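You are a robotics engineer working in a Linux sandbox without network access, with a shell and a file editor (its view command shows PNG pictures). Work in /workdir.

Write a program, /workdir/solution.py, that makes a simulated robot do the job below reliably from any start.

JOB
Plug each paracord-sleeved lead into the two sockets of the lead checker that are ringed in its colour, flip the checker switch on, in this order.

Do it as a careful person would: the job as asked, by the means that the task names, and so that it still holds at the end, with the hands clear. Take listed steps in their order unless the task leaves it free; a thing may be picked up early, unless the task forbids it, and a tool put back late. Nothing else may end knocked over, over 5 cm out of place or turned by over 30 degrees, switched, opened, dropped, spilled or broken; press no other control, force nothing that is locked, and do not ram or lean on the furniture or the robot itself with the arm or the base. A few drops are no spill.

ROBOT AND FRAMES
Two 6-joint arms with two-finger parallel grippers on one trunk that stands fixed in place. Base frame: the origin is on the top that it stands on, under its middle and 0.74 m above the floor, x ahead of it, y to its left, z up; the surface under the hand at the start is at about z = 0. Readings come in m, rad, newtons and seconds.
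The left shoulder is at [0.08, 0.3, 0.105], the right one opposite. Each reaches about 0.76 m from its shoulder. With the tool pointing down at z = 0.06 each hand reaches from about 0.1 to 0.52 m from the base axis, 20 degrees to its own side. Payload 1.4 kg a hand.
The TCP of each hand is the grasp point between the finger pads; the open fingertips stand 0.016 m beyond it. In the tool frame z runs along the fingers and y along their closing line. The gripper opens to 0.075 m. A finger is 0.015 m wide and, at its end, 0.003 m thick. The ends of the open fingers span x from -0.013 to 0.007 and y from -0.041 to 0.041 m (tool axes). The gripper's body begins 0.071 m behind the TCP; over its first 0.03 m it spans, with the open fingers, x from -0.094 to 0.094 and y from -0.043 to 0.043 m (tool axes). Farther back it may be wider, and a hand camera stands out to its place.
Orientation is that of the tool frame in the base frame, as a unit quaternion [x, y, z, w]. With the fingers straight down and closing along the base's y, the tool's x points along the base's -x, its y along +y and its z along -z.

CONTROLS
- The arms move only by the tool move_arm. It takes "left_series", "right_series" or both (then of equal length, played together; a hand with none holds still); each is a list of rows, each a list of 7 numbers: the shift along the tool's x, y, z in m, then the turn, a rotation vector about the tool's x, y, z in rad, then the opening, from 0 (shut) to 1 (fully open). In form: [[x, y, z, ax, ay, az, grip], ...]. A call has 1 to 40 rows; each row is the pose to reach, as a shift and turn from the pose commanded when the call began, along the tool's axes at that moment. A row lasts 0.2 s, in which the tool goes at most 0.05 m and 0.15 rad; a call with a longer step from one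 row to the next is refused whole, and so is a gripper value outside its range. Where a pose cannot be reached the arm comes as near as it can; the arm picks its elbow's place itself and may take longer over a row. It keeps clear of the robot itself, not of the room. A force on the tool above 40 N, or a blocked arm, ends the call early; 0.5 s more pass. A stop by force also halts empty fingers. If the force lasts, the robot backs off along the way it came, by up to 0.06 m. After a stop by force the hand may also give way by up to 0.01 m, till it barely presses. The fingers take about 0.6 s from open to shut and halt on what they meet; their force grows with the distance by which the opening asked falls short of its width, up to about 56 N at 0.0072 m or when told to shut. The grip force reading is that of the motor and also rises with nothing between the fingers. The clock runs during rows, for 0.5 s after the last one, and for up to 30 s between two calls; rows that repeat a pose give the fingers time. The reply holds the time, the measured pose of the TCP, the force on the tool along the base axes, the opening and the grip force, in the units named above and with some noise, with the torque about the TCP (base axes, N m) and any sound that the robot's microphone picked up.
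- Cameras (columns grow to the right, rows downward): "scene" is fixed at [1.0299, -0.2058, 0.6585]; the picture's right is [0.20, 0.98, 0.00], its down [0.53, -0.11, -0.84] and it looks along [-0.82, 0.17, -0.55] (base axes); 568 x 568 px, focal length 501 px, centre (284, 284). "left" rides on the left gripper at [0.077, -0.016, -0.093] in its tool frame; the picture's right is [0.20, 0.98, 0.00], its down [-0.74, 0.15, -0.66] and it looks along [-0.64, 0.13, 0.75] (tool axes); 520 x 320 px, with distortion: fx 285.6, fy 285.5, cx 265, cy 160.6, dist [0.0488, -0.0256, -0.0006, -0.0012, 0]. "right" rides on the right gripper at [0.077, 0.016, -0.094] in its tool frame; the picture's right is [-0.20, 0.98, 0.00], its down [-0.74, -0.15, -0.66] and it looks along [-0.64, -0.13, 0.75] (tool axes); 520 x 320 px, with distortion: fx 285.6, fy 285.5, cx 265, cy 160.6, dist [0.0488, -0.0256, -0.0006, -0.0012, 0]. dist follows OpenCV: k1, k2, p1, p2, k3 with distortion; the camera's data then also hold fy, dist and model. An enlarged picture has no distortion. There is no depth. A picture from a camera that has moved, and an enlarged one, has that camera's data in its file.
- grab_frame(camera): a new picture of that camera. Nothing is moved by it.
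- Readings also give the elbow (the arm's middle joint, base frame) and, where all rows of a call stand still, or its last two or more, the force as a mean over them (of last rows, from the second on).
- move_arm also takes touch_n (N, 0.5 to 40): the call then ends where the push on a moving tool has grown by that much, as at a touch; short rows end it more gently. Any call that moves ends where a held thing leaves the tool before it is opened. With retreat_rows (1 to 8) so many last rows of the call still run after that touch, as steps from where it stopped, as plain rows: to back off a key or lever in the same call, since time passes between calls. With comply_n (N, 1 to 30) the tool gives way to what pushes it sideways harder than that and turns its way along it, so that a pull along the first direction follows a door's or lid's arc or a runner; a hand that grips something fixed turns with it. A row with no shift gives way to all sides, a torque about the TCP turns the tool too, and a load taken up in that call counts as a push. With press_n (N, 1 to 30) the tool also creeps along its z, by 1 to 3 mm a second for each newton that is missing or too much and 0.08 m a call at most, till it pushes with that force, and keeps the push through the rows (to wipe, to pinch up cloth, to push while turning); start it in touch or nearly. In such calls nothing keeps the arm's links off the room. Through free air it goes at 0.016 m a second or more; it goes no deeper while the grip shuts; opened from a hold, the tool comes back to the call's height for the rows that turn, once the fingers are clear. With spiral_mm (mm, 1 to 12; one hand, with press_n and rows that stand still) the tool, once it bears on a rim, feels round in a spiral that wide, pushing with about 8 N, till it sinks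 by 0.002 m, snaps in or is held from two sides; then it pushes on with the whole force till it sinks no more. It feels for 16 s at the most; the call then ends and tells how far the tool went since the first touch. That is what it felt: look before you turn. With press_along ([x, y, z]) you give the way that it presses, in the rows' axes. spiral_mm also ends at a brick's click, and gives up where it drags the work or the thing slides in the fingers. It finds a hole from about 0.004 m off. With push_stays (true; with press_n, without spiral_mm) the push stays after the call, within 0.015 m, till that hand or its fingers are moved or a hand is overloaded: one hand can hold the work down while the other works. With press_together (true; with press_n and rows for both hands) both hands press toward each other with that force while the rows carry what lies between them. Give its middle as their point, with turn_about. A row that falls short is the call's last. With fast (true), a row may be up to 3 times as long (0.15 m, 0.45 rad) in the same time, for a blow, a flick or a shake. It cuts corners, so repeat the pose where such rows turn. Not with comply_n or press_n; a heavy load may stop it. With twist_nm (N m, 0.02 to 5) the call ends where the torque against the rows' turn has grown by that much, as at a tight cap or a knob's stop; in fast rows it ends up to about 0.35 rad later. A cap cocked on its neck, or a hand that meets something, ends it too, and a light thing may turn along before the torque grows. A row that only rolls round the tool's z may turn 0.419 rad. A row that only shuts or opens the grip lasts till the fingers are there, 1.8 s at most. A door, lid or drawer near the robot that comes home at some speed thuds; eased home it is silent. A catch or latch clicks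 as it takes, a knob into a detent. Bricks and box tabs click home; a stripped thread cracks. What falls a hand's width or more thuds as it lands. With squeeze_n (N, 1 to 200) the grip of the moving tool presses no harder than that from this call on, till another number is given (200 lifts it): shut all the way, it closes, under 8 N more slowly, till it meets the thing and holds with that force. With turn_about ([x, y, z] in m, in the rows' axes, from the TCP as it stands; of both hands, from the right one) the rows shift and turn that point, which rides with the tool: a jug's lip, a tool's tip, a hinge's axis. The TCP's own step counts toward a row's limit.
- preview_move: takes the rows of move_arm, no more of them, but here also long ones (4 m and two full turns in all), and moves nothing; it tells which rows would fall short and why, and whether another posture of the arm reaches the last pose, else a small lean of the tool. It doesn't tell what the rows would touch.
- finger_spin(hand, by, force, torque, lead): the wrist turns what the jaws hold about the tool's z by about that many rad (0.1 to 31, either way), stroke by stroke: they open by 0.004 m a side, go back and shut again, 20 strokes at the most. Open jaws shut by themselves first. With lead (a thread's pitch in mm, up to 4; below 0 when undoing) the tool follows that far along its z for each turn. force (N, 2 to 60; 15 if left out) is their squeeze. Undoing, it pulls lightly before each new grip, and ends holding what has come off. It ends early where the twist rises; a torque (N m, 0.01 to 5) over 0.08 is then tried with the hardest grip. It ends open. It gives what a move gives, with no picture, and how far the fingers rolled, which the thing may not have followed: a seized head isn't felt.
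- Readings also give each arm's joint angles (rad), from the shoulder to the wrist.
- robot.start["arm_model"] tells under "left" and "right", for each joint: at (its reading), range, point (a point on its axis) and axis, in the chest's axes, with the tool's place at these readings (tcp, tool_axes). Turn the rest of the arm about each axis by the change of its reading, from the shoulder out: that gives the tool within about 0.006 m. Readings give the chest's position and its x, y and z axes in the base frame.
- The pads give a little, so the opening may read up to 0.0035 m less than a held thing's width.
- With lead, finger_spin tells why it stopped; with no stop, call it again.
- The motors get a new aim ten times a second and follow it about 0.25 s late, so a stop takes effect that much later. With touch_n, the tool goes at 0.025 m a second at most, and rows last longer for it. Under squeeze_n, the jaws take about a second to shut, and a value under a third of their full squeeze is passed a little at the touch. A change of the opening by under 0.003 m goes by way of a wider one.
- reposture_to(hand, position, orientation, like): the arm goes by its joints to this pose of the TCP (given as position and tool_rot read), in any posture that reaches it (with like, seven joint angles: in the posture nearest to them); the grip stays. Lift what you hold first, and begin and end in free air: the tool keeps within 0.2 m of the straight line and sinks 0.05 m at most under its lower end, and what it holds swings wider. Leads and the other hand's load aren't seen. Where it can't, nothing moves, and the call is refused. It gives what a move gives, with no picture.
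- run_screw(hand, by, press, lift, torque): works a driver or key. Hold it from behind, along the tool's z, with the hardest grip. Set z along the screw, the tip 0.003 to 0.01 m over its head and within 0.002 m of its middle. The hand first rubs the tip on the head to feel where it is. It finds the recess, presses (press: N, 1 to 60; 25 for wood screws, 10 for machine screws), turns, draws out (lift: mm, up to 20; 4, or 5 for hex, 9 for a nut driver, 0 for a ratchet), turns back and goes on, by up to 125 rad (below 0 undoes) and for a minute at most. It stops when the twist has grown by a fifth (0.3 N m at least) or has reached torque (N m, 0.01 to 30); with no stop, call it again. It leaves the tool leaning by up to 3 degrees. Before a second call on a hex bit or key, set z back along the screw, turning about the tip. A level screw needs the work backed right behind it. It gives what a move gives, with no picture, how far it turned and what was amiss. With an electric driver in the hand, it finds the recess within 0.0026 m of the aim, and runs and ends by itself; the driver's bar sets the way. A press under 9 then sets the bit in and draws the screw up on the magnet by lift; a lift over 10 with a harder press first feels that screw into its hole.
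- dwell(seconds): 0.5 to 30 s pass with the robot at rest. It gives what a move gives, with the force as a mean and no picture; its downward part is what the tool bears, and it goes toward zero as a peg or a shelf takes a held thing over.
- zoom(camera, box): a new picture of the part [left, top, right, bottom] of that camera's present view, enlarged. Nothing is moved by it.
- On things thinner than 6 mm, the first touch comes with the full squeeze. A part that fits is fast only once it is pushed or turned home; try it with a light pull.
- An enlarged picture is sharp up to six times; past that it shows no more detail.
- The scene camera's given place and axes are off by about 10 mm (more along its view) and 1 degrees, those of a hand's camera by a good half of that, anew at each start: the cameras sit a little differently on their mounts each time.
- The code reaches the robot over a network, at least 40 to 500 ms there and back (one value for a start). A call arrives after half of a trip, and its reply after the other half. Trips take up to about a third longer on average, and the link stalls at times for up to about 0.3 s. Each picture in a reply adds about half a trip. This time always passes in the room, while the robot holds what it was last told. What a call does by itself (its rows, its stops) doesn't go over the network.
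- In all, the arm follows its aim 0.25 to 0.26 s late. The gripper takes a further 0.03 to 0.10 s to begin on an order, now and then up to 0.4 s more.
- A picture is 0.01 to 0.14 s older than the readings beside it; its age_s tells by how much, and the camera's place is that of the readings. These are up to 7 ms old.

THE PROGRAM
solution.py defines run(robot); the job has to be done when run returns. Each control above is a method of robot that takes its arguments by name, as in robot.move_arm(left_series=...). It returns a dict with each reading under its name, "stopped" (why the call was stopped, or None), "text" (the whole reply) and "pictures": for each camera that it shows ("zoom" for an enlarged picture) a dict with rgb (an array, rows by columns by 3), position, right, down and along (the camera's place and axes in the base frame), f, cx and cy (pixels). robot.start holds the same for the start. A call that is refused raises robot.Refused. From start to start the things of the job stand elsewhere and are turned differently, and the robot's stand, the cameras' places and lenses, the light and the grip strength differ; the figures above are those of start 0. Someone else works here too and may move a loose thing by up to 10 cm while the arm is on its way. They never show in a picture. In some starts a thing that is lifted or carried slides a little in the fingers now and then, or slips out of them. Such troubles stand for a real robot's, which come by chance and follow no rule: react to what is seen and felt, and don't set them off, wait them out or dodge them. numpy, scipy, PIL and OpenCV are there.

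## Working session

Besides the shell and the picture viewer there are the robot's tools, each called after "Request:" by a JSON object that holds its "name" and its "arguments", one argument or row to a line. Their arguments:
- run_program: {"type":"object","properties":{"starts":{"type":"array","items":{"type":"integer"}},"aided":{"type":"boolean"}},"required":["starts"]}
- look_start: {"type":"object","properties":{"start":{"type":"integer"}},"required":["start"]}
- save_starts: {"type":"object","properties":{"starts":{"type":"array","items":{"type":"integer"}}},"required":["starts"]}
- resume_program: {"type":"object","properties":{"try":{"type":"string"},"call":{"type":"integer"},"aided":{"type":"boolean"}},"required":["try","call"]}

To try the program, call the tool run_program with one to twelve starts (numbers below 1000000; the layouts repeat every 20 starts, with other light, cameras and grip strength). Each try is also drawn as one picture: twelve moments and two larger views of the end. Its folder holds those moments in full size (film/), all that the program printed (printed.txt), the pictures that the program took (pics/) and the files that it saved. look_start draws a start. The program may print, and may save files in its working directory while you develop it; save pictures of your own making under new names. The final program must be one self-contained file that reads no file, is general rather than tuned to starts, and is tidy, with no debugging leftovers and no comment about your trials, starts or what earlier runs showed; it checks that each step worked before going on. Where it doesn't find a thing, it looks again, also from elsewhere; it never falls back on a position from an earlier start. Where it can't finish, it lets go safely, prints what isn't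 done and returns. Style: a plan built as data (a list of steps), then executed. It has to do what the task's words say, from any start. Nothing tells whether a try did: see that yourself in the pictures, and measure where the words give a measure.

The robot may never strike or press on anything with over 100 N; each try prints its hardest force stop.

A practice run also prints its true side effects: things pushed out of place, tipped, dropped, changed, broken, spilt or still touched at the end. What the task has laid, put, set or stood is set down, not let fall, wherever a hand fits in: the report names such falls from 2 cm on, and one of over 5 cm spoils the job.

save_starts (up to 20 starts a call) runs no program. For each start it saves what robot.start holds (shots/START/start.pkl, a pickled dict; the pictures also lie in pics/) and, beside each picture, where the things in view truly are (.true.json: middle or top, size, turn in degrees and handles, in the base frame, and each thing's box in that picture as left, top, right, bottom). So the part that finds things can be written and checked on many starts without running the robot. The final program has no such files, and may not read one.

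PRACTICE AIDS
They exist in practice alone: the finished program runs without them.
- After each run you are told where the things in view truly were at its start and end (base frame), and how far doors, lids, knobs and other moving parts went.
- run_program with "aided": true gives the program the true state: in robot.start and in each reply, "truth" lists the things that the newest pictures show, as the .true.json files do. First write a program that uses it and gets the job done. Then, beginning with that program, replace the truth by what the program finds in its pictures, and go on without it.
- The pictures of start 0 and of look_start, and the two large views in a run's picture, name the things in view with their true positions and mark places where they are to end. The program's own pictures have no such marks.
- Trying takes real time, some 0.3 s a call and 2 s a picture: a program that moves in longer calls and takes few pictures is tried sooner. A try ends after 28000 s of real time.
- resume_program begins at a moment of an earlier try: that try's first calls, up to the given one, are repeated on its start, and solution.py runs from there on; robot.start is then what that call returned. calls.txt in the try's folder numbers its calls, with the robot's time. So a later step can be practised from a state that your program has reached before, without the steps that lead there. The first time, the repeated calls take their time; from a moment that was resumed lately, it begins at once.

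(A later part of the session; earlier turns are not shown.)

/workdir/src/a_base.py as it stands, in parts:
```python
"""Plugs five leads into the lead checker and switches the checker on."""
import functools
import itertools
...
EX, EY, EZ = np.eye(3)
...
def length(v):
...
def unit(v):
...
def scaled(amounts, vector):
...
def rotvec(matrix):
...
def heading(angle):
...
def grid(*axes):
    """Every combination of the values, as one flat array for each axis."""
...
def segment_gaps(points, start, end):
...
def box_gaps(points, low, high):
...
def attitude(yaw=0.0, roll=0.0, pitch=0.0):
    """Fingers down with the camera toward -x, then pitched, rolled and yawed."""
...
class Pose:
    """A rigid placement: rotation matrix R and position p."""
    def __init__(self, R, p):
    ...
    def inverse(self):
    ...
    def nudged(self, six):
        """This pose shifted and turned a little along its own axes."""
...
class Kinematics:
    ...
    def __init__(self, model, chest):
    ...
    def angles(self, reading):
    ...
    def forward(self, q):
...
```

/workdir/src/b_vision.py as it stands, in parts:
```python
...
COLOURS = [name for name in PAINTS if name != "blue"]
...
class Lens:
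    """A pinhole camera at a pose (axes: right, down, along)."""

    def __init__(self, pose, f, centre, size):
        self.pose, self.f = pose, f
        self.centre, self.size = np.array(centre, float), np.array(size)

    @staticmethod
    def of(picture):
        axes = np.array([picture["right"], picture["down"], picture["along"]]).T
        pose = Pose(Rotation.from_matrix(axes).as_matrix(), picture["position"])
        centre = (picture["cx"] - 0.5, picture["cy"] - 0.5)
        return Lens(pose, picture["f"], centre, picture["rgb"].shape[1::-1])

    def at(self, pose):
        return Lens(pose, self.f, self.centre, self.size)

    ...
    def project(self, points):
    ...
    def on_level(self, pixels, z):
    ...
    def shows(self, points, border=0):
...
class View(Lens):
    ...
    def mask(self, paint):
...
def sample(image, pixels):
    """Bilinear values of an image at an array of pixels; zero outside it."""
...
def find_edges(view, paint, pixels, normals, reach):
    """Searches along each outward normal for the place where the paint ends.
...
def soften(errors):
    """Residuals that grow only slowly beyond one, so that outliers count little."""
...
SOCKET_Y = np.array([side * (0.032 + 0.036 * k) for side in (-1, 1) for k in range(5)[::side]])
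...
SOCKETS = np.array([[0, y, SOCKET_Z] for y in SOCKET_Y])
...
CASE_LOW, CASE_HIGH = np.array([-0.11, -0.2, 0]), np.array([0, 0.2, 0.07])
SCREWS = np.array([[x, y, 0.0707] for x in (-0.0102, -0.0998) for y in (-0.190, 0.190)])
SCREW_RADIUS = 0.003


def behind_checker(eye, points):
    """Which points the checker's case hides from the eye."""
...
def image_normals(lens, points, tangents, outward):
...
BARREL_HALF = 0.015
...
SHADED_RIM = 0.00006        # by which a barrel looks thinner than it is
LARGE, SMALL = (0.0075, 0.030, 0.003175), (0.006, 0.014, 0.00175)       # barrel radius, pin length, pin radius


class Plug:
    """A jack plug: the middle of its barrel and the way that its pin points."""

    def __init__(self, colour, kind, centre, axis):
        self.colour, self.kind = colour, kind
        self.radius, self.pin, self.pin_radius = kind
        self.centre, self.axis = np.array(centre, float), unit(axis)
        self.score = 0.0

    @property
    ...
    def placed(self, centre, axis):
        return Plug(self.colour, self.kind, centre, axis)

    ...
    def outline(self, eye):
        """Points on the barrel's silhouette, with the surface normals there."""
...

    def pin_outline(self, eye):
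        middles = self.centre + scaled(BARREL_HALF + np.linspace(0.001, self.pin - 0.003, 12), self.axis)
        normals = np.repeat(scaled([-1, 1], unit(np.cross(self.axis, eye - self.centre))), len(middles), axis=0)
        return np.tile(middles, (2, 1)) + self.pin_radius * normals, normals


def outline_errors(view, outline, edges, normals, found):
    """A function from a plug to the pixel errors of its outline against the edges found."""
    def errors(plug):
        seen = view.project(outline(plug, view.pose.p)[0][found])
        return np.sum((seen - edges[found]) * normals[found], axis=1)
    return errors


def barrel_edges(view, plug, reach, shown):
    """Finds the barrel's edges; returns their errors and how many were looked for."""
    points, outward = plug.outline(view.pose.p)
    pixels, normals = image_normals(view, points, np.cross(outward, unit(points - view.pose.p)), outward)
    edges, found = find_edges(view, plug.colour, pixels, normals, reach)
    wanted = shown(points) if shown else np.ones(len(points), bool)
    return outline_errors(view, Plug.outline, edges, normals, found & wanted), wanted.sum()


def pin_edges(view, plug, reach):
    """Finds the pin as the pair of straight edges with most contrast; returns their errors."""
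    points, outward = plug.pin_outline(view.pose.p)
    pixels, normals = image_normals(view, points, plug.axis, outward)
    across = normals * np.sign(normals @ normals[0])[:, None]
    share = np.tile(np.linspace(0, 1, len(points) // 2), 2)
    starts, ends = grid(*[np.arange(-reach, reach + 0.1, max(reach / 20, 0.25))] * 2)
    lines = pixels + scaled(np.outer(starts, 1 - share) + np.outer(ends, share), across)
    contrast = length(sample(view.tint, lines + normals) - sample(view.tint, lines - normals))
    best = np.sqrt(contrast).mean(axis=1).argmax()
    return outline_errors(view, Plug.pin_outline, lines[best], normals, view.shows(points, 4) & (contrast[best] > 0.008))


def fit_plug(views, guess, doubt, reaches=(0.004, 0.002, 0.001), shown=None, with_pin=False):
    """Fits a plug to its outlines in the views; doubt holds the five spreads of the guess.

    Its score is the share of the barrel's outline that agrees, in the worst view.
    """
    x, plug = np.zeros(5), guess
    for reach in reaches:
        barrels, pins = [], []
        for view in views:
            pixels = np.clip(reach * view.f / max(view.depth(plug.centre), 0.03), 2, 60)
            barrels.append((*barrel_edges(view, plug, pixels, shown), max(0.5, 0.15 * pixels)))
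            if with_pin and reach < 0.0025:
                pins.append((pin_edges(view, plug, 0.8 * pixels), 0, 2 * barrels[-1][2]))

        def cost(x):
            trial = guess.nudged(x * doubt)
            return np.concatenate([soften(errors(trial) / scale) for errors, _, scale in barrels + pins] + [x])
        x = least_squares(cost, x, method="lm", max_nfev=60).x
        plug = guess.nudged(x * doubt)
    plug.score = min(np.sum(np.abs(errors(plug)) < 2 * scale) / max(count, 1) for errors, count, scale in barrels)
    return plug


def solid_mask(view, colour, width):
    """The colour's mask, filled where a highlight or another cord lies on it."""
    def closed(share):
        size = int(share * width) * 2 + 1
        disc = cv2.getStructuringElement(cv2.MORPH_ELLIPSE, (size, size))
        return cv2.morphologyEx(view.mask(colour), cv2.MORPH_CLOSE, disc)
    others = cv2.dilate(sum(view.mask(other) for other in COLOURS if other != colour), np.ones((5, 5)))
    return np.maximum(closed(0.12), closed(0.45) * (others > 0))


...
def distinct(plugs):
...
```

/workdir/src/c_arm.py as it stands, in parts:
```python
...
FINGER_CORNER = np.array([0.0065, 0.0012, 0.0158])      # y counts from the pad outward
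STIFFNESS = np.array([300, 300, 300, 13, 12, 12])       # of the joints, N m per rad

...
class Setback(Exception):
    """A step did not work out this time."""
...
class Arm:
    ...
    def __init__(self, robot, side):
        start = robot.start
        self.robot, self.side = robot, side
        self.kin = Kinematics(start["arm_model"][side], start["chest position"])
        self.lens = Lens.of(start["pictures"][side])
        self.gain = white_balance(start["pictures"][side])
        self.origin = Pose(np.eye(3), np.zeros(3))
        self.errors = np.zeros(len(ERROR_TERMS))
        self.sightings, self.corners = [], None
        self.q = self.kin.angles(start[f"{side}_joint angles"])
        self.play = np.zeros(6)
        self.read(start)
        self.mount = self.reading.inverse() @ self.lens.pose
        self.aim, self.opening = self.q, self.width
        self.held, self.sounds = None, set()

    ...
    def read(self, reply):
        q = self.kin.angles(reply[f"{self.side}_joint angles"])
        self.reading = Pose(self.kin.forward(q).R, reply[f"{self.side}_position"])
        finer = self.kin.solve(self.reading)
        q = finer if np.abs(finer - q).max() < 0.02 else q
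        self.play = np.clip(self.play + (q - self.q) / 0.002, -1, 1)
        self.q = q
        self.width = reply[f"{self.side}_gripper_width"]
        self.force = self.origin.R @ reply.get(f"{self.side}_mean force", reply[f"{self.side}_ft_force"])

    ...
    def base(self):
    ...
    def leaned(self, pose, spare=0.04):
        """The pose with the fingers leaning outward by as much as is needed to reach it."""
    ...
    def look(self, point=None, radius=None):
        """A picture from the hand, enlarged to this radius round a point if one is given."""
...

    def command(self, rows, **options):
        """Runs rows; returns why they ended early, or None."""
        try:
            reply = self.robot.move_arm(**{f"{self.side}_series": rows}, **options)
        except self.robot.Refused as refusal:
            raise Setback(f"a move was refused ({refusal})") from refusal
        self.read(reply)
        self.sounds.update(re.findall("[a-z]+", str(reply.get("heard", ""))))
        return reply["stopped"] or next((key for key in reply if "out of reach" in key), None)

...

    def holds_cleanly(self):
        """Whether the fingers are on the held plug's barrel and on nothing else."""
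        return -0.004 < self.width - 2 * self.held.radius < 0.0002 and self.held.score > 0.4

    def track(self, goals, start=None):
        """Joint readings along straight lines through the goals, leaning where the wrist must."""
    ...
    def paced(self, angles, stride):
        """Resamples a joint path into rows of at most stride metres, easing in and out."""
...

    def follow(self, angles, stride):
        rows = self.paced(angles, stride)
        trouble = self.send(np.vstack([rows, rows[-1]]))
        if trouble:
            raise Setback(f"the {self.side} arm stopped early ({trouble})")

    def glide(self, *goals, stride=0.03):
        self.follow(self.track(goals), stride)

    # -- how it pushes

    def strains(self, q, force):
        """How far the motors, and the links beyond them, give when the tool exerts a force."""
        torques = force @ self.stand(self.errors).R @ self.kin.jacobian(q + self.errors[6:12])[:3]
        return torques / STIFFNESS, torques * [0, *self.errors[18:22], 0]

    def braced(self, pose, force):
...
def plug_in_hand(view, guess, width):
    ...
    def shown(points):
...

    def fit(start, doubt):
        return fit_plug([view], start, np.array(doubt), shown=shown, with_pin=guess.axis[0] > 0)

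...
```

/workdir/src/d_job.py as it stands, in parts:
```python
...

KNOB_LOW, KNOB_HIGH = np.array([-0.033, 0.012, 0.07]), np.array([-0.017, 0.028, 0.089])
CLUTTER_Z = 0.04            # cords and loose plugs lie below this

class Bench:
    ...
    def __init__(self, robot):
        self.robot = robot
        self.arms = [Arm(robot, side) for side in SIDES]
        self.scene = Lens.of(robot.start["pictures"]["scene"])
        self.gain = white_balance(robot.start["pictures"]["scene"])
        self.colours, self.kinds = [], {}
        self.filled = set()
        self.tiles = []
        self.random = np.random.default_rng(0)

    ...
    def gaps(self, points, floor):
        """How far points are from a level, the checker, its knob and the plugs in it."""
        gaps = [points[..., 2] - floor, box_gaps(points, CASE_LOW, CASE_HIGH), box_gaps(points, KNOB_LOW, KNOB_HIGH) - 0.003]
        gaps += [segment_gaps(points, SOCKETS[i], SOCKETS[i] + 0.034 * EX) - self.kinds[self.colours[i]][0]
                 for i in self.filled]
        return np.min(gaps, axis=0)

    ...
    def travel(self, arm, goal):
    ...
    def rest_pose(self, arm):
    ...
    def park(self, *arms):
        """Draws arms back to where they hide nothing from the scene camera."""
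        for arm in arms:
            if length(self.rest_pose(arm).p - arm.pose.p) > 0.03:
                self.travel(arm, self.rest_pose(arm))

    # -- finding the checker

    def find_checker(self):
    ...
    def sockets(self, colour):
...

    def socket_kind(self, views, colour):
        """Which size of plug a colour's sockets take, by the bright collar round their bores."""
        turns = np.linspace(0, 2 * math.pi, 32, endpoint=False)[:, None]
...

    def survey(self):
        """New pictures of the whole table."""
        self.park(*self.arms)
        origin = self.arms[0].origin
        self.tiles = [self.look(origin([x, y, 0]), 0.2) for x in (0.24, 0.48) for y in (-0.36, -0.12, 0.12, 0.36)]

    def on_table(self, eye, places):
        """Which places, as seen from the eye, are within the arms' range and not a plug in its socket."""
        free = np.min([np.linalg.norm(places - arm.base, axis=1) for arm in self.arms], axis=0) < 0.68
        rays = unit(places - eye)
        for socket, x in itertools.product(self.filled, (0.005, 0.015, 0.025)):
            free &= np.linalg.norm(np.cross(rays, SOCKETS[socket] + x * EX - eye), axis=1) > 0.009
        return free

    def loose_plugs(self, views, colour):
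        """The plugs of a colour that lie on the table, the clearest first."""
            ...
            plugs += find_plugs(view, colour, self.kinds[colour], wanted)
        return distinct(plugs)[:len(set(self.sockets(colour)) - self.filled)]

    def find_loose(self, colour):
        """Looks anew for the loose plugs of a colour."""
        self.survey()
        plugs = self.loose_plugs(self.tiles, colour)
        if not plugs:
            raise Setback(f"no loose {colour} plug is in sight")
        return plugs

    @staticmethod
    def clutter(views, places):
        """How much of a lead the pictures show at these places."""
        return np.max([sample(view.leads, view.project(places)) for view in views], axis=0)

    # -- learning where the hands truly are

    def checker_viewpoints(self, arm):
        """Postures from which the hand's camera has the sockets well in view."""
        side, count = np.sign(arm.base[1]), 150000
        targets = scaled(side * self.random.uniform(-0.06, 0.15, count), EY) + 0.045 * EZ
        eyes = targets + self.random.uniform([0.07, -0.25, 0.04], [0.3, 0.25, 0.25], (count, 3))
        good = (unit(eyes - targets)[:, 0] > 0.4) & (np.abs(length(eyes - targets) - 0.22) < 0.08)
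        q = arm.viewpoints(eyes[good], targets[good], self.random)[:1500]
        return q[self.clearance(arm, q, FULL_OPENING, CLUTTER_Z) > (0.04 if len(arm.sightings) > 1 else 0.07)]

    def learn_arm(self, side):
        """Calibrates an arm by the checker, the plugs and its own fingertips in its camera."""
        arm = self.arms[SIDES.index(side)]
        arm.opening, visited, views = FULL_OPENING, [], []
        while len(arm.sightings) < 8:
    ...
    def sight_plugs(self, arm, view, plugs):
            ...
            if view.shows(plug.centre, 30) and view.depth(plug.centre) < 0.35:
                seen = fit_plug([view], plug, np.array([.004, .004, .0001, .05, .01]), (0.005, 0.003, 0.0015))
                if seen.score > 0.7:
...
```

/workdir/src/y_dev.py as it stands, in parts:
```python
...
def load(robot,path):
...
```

```bash
cd /workdir; python3 - <<'E'
import re
def cut(s,a,b):
    i=s.index(a);j=s.index(b,i);return s[:i]+s[j:]
s=open('src/b_vision.py').read()
s=cut(s,"\n    def pin_outline","\n\ndef outline_errors")
s=cut(s,"def outline_errors","def solid_mask")
s=s.replace("def solid_mask",'''def barrel_edges(view, plug, reach, shown):
    """Finds the barrel's edges; returns a function giving a plug's errors against them, and how many were sought."""
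    points, outward = plug.outline(view.pose.p)
    pixels, normals = image_normals(view, points, np.cross(outward, unit(points - view.pose.p)), outward)
    edges, found = find_edges(view, plug.colour, pixels, normals, reach)
    wanted = shown(points) if shown else np.ones(len(points), bool)

    def errors(trial):
        seen = view.project(trial.outline(view.pose.p)[0])
        return np.sum((seen - edges) * normals, axis=1)[found & wanted]
    return errors, wanted.sum()


def fit_plug(view, guess, doubt, reaches=(0.004, 0.002, 0.001), shown=None):
    """Fits a plug to its outline; doubt holds the five spreads of the guess.

    Its score is the share of the barrel's outline that agrees.
    """
    x, plug = np.zeros(5), guess
    for reach in reaches:
        pixels = np.clip(reach * view.f / max(view.depth(plug.centre), 0.03), 2, 60)
        errors, count = barrel_edges(view, plug, pixels, shown)
        scale = max(0.5, 0.15 * pixels)
        x = least_squares(lambda x: np.concatenate([soften(errors(guess.nudged(x * doubt)) / scale), x]),
                          x, method="lm", max_nfev=60).x
        plug = guess.nudged(x * doubt)
        plug.score = np.sum(np.abs(errors(plug)) < 2 * scale) / max(count, 1)
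    return plug


def solid_mask''',1)
s=re.sub(r"fit_plug\(\[view\]","fit_plug(view",s)
s=re.sub(r"np\.array\((\[0\.00[34], 0\.00[34], [^\]]*\])\)",r"\1",s)
s+='''

def find_cord(view, colour):
    """Straight, free stretches of a lead's cord, each as a stand-in plug; the freest first."""
    depth = cv2.distanceTransform(view.mask(colour).astype(np.uint8), cv2.DIST_L2, 5)
    ridge = np.argwhere((depth > 1.3) & (depth >= cv2.dilate(depth, np.ones((3, 3)))))[:, ::-1]
    if len(ridge) < 10:
        return []
    spots = view.on_level(ridge[::len(ridge) // 200 + 1], CORD[0])
    ways = heading(np.linspace(0, math.pi, 24, endpoint=False))

    def mean(image, widths):
        along, across = grid(np.linspace(-0.014, 0.014, 9), widths)
        steps = along[:, None] * ways[:, None] + across[:, None] * np.cross(EZ, ways)[:, None]
        return sample(image, view.project(spots[:, None, None] + steps)).mean(axis=-1)

    scores = mean(view.mask(colour), [-0.001, 0.001]) - 3 * mean(view.leads, np.outer([-1, 1], [0.006, 0.01, 0.014, 0.018]))
    cords = [Plug(colour, CORD, spot, ways[score.argmax()], score.max()) for spot, score in zip(spots, scores)]
    return distinct([cord for cord in cords if cord.score > 0.6 and view.shows(cord.centre, 25)])


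def plug_in_socket(view, socket, colour, kind):
    """How like a plug (barrel, dark boot, cord) the socket's axis looks, and how far that plug stands out."""
    radius, pin, _ = kind
    gaps = np.arange(-0.004, pin, 0.0005)
    rears = SOCKETS[socket] + scaled(gaps + 2 * BARREL_HALF, EX)
    side = unit(np.cross(EX, view.pose.p - SOCKETS[socket]))

    def mean(lengths, widths=(0,)):
        along, across = grid(lengths, widths)
        spots = rears[:, None] + scaled(along, EX) + scaled(across * radius, side)
        return sample(view.mask(colour), view.project(spots)).mean(axis=1)

    barrel = mean(np.linspace(-0.027, -0.012, 4), (-0.6, 0, 0.6))
    scores = (barrel + 1 - mean(np.linspace(0.003, 0.007, 5)) + mean(np.linspace(0.008, 0.011, 4))) / 3
    return scores.max(), gaps[scores > scores.max() - 0.02].mean()


def find_knob(view):
    """The middle of the switch's white knob, or None."""
    spots = KNOB + 0.006 * EZ + scaled(np.arange(-0.04, 0.06, 0.0005), EY)
    pixels = view.project(spots)
    white = sample(view.value * (1 - view.saturation) * (1 - view.mask("blue")), pixels)
    runs, count = ndimage.label(white > max(0.5 * white.max(), 0.2))
    found = [spots[runs == run + 1] for run in range(count) if 20 < np.sum(runs == run + 1) < 46]
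    return found[0].mean(axis=0) - 0.006 * EZ if len(found) == 1 else None
'''
s=s.replace('''SCREW_RADIUS = 0.003
''','''SCREW_RADIUS = 0.003
KNOB, KNOB_HALF = np.array([-0.025, 0.02, 0.079]), np.array([0.007, 0.007, 0.009])      # at OFF
KNOB_TRAVEL = 0.018         # along y, to ON
''')
s=s.replace('''LARGE, SMALL = (0.0075, 0.030, 0.003175), (0.006, 0.014, 0.00175)       # barrel radius, pin length, pin radius
''','''LARGE, SMALL, CORD = (0.0075, 0.030), (0.006, 0.014), (0.006, 0.0)      # barrel radius, pin length
''')
s=s.replace("radius, pin, _ = kind","radius, pin = kind")
s=s.replace('''    def __init__(self, colour, kind, centre, axis):
        self.colour, self.kind = colour, kind
        self.radius, self.pin, self.pin_radius = kind
        self.centre, self.axis = np.array(centre, float), unit(axis)
        self.score = 0.0
''','''    def __init__(self, colour, kind, centre, axis, score=0.0):
        self.colour, self.kind, self.score = colour, kind, score
        self.radius, self.pin = kind
        self.centre, self.axis = np.array(centre, float), unit(axis)
''')
s=s.replace("return Plug(self.colour, self.kind, centre, axis)","return Plug(self.colour, self.kind, centre, axis, self.score)")
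open('src/b_vision.py','w').write(s)

s=open('src/c_arm.py').read()
i=s.index("    def fit(start, doubt):")
s=s[:i]+'''    def fit(shift, doubt):
        return fit_plug(view, guess.nudged(np.array([shift, 0, 0, 0, 0])), doubt, shown=shown)

    stayed = fit(0, [0.002, 0.0005, 0.0003, 0.003, 0.02])
    if stayed.score > 0.55:
        return stayed
    slid = max((fit(shift, [0.003, 0.0005, 0.001, 0.003, 0.1]) for shift in (-0.007, 0, 0.007)), key=lambda plug: plug.score)
    return slid if slid.score > stayed.score + 0.15 else stayed
'''
s=s.replace('''    def follow(self, angles, stride):
        rows = self.paced(angles, stride)
        trouble = self.send(np.vstack([rows, rows[-1]]))
        if trouble:
            raise Setback(f"the {self.side} arm stopped early ({trouble})")

    def glide(self, *goals, stride=0.03):
        self.follow(self.track(goals), stride)
''','''    def follow(self, angles, stride):
        rows = self.paced(angles, stride)
        self.send(np.vstack([rows, rows[-1]]))

    def glide(self, *goals, stride=0.03):
        self.follow(self.track(goals), stride)

    def haul(self, *goals):
        """Moves in short stages, and goes back a little where the load snags."""
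        rows = np.vstack([self.aim, self.paced(self.track(goals), 0.02)])
        for done in range(1, len(rows), 2):
            self.send(rows[done:done + 2])
            if length(self.force) > SNAG_FORCE:
                self.send(rows[max(done - 3, 0):done + 1][::-1])
                raise Setback(f"the {self.side} hand's load snagged")
''')
s=cut(s,"    def command(self, rows","    def holds_cleanly")
s=s.replace("    def holds_cleanly",'''    def command(self, rows):
        try:
            reply = self.robot.move_arm(**{f"{self.side}_series": [[*row, self.grip] for row in rows]})
        except self.robot.Refused as refusal:
            raise Setback(f"a move was refused ({refusal})") from refusal
        self.read(reply)
        self.sounds.update(re.findall("[a-z]+", str(reply.get("heard", ""))))
        trouble = reply["stopped"] or next((key for key in reply if "out of reach" in key), None)
        if trouble:
            self.aim, self.adrift = self.q, True
            raise Setback(f"the {self.side} arm stopped early ({trouble})")

    def send(self, angles):
        """Goes through these joint readings, a row each."""
        for first in range(0, len(angles), 40):
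            part = angles[first:first + 40]
            steps = self.kin.forward(self.aim).inverse() @ self.kin.forward(part)
            self.command(np.hstack([steps.p, rotvec(steps.R)]).tolist())
            self.aim = part[-1]

    def anchor(self):
        """Commands the present aim outright: rows count from the commanded pose, which a stop leaves unsure."""
        pose = self.kin.forward(self.aim)
        with contextlib.suppress(self.robot.Refused):
            self.read(self.robot.reposture_to(hand=self.side, position=pose.p.tolist(), like=self.joints,
                                              orientation=Rotation.from_matrix(pose.R).as_quat().tolist()))
            self.adrift = False

    def set_opening(self, opening):
        self.opening = opening
        self.command([[0] * 6] * 4)

    def holds_cleanly''',1)
s=s.replace('''        q = self.kin.angles(reply[f"{self.side}_joint angles"])
        self.reading''','''        self.joints = list(reply[f"{self.side}_joint angles"])
        q = self.kin.angles(self.joints)
        self.reading''')
s=s.replace("self.aim, self.opening = self.q, self.width","self.aim, self.adrift, self.opening = self.q, False, self.width")
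s=s.replace("and self.held.score > 0.4","and self.held.score > 0.3")
s=s.replace("STIFFNESS = np","SNAG_FORCE = 9\nSTIFFNESS = np",1)
open('src/c_arm.py','w').write(s)

s=open('src/a_base.py').read()
s=s.replace("import functools","import collections\nimport contextlib\nimport functools")
open('src/a_base.py','w').write(s)

s=open('src/d_job.py').read()
s=s.replace("fit_plug([view], plug, np.array([.004, .004, .0001, .05, .01]),","fit_plug(view, plug, [0.004, 0.004, 0.0001, 0.05, 0.01],")
s=s.replace("KNOB_LOW, KNOB_HIGH = np.array([-0.033, 0.012, 0.07]), np.array([-0.017, 0.028, 0.089])\n","CORD_LENGTH = 0.39\n")
s=s.replace('''        self.filled = set()
''','''        self.occupied, self.seated = set(), set()       # sockets with a plug in them, and with it home
        self.knob = KNOB
''')
s=s.replace('''        gaps = [points[..., 2] - floor, box_gaps(points, CASE_LOW, CASE_HIGH), box_gaps(points, KNOB_LOW, KNOB_HIGH) - 0.003]
        gaps += [segment_gaps(points, SOCKETS[i], SOCKETS[i] + 0.034 * EX) - self.kinds[self.colours[i]][0]
                 for i in self.filled]''','''        gaps = [points[..., 2] - floor, box_gaps(points, CASE_LOW, CASE_HIGH),
                box_gaps(points, self.knob - KNOB_HALF, self.knob + KNOB_HALF) - 0.004]
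        gaps += [segment_gaps(points, SOCKETS[i], SOCKETS[i] + 0.036 * EX) - self.kinds[self.colours[i]][0]
                 for i in self.occupied]''')
s=s.replace('''                self.travel(arm, self.rest_pose(arm))
''','''                self.travel(arm, self.rest_pose(arm))
            if arm.adrift:
                arm.anchor()
''')
s=cut(s,"    def survey(self):","    def on_table")
s=s.replace("    def on_table",'''    def survey(self):
        """Takes new pictures of the whole table, and sees in them which sockets hold a plug."""
        self.park(*self.arms)
        self.tiles = [self.look(self.arms[0].origin([0.37, y, 0]), 0.21) for y in (-0.37, -0.125, 0.125, 0.37)]
        for socket, colour in enumerate(self.colours):
            view = min(self.tiles, key=lambda view: length(view.project(SOCKETS[socket]) - view.size / 2))
            score, gap = plug_in_socket(view, socket, colour, self.kinds[colour])
            if score > 0.85:
                self.occupied.add(socket)
            elif score < 0.62:
                self.occupied.discard(socket)
            if socket not in self.occupied or score > 0.85 and gap > 0.003:
                self.seated.discard(socket)

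    def on_table''',1)
s=s.replace("itertools.product(self.filled,","itertools.product(self.occupied,")
s=s.replace("[:len(set(self.sockets(colour)) - self.filled)]","[:len(self.vacant(colour))]")
s=s.replace('''    def socket_kind(''','''    def vacant(self, colour):
        return [socket for socket in self.sockets(colour) if socket not in self.occupied]

    def socket_kind(''')
s=cut(s,"    def find_loose","    @staticmethod\n    def clutter")
s=s.replace("    @staticmethod\n    def clutter",'''    def find_loose(self, colour):
        """The loose plugs of a colour; the hands' cameras search for them if the scene camera shows none."""
        plugs = self.loose_plugs(self.tiles, colour)
        for arm in self.arms:
            for swing in (0.7, 0.1, -0.6):
                if not plugs:
                    yaw = -swing * np.sign(arm.base[1])
                    self.travel(arm, arm.leaned(Pose(attitude(yaw, pitch=-0.6), arm.base + 0.36 * heading(yaw) + 0.16 * EZ)))
                    plugs = self.loose_plugs([arm.look()], colour)
            self.park(arm)
        return plugs

    def under_loop(self, places, colour):
        """1 for places under the loop that a plugged lead makes, fading with the distance from it."""
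        low, high = SOCKET_Y[self.sockets(colour)]
        depth = 0.03 + math.sqrt(CORD_LENGTH ** 2 - (high - low) ** 2) / 2
        return np.exp(-box_gaps(places, [0, low, 0], [depth, high, 1]) / 0.03)

    def awkwardness(self, places):
        """How bad places are for a loose plug: under loops, by the checker, or far from the arms' best range."""
        loops = sum(self.under_loop(places, colour) for colour in COLOURS if not self.vacant(colour))
        strays = np.min([np.abs(length(places - arm.base) - 0.33) for arm in self.arms], axis=0)
        ahead = self.arms[0].origin.inverse()(places)[..., 0]
        return (np.minimum(loops, 1) + np.exp(1 - box_gaps(places, CASE_LOW, CASE_HIGH) / 0.025)
                + 15 * np.maximum(strays - 0.11, 0) + 30 * np.maximum(ahead - 0.5, 0))

    @staticmethod
    def clutter''',1)
open('src/d_job.py','w').write(s)
E
grep -n "filled" src/[a-d]*.py; grep -n "fit_plug" src/*.py; python3 - <<'E'
import pickle
s=pickle.load(open('/workdir/shots/0/start.pkl','rb'));print(s['arm_model']['left']['point'][0],s['arm_model']['left']['range'])
E
```

```text
src/b_vision.py:336:    """The colour's mask, filled where a highlight or another cord lies on it."""
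src/b_vision.py:318:def fit_plug(view, guess, doubt, reaches=(0.004, 0.002, 0.001), shown=None):
src/b_vision.py:396:            plug = fit_plug(view, guess, [0.004, 0.004, 0.0002, 0.2, 0.02], (0.003, 0.0015))
src/b_vision.py:408:    flat = fit_plug(view, guess.placed([*guess.centre[:2], guess.radius], heading(guess.yaw)),
src/b_vision.py:410:    free = fit_plug(view, flat, [0.004, 0.004, 0.004, 0.1, 0.15])
src/c_arm.py:364:        return fit_plug(view, guess.nudged(np.array([shift, 0, 0, 0, 0])), doubt, shown=shown)
src/d_job.py:259:                seen = fit_plug(view, plug, [0.004, 0.004, 0.0001, 0.05, 0.01], (0.005, 0.003, 0.0015))
src/e_handle.py:301:        fits = [fit_plug([view], Plug(colour, self.kinds[colour], SOCKETS[socket] + (BARREL_HALF + gap) * EX, -EX),
src/z_exp2.py:24:            p=fit_plug([v],held.moved(arm.pose),np.array([.002,.002,.002,.01,.01]));show('one',p)
src/z_exp2.py:26:        p=fit_plug(views,held.moved(arm.pose),np.array([.002,.002,.002,.01,.01]));show('all',p);log('socket',SOCKETS[socket]*1000)
[0.06, 0.3, -0.0409] [[-2.58309, 3.01942], [-1.53589, 2.05949], [0.0, 0.0], [0.03491, 3.05433], [-1.53589, 1.53589], [0.03491, 3.10669], [-2.05949, 2.05949]]
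```

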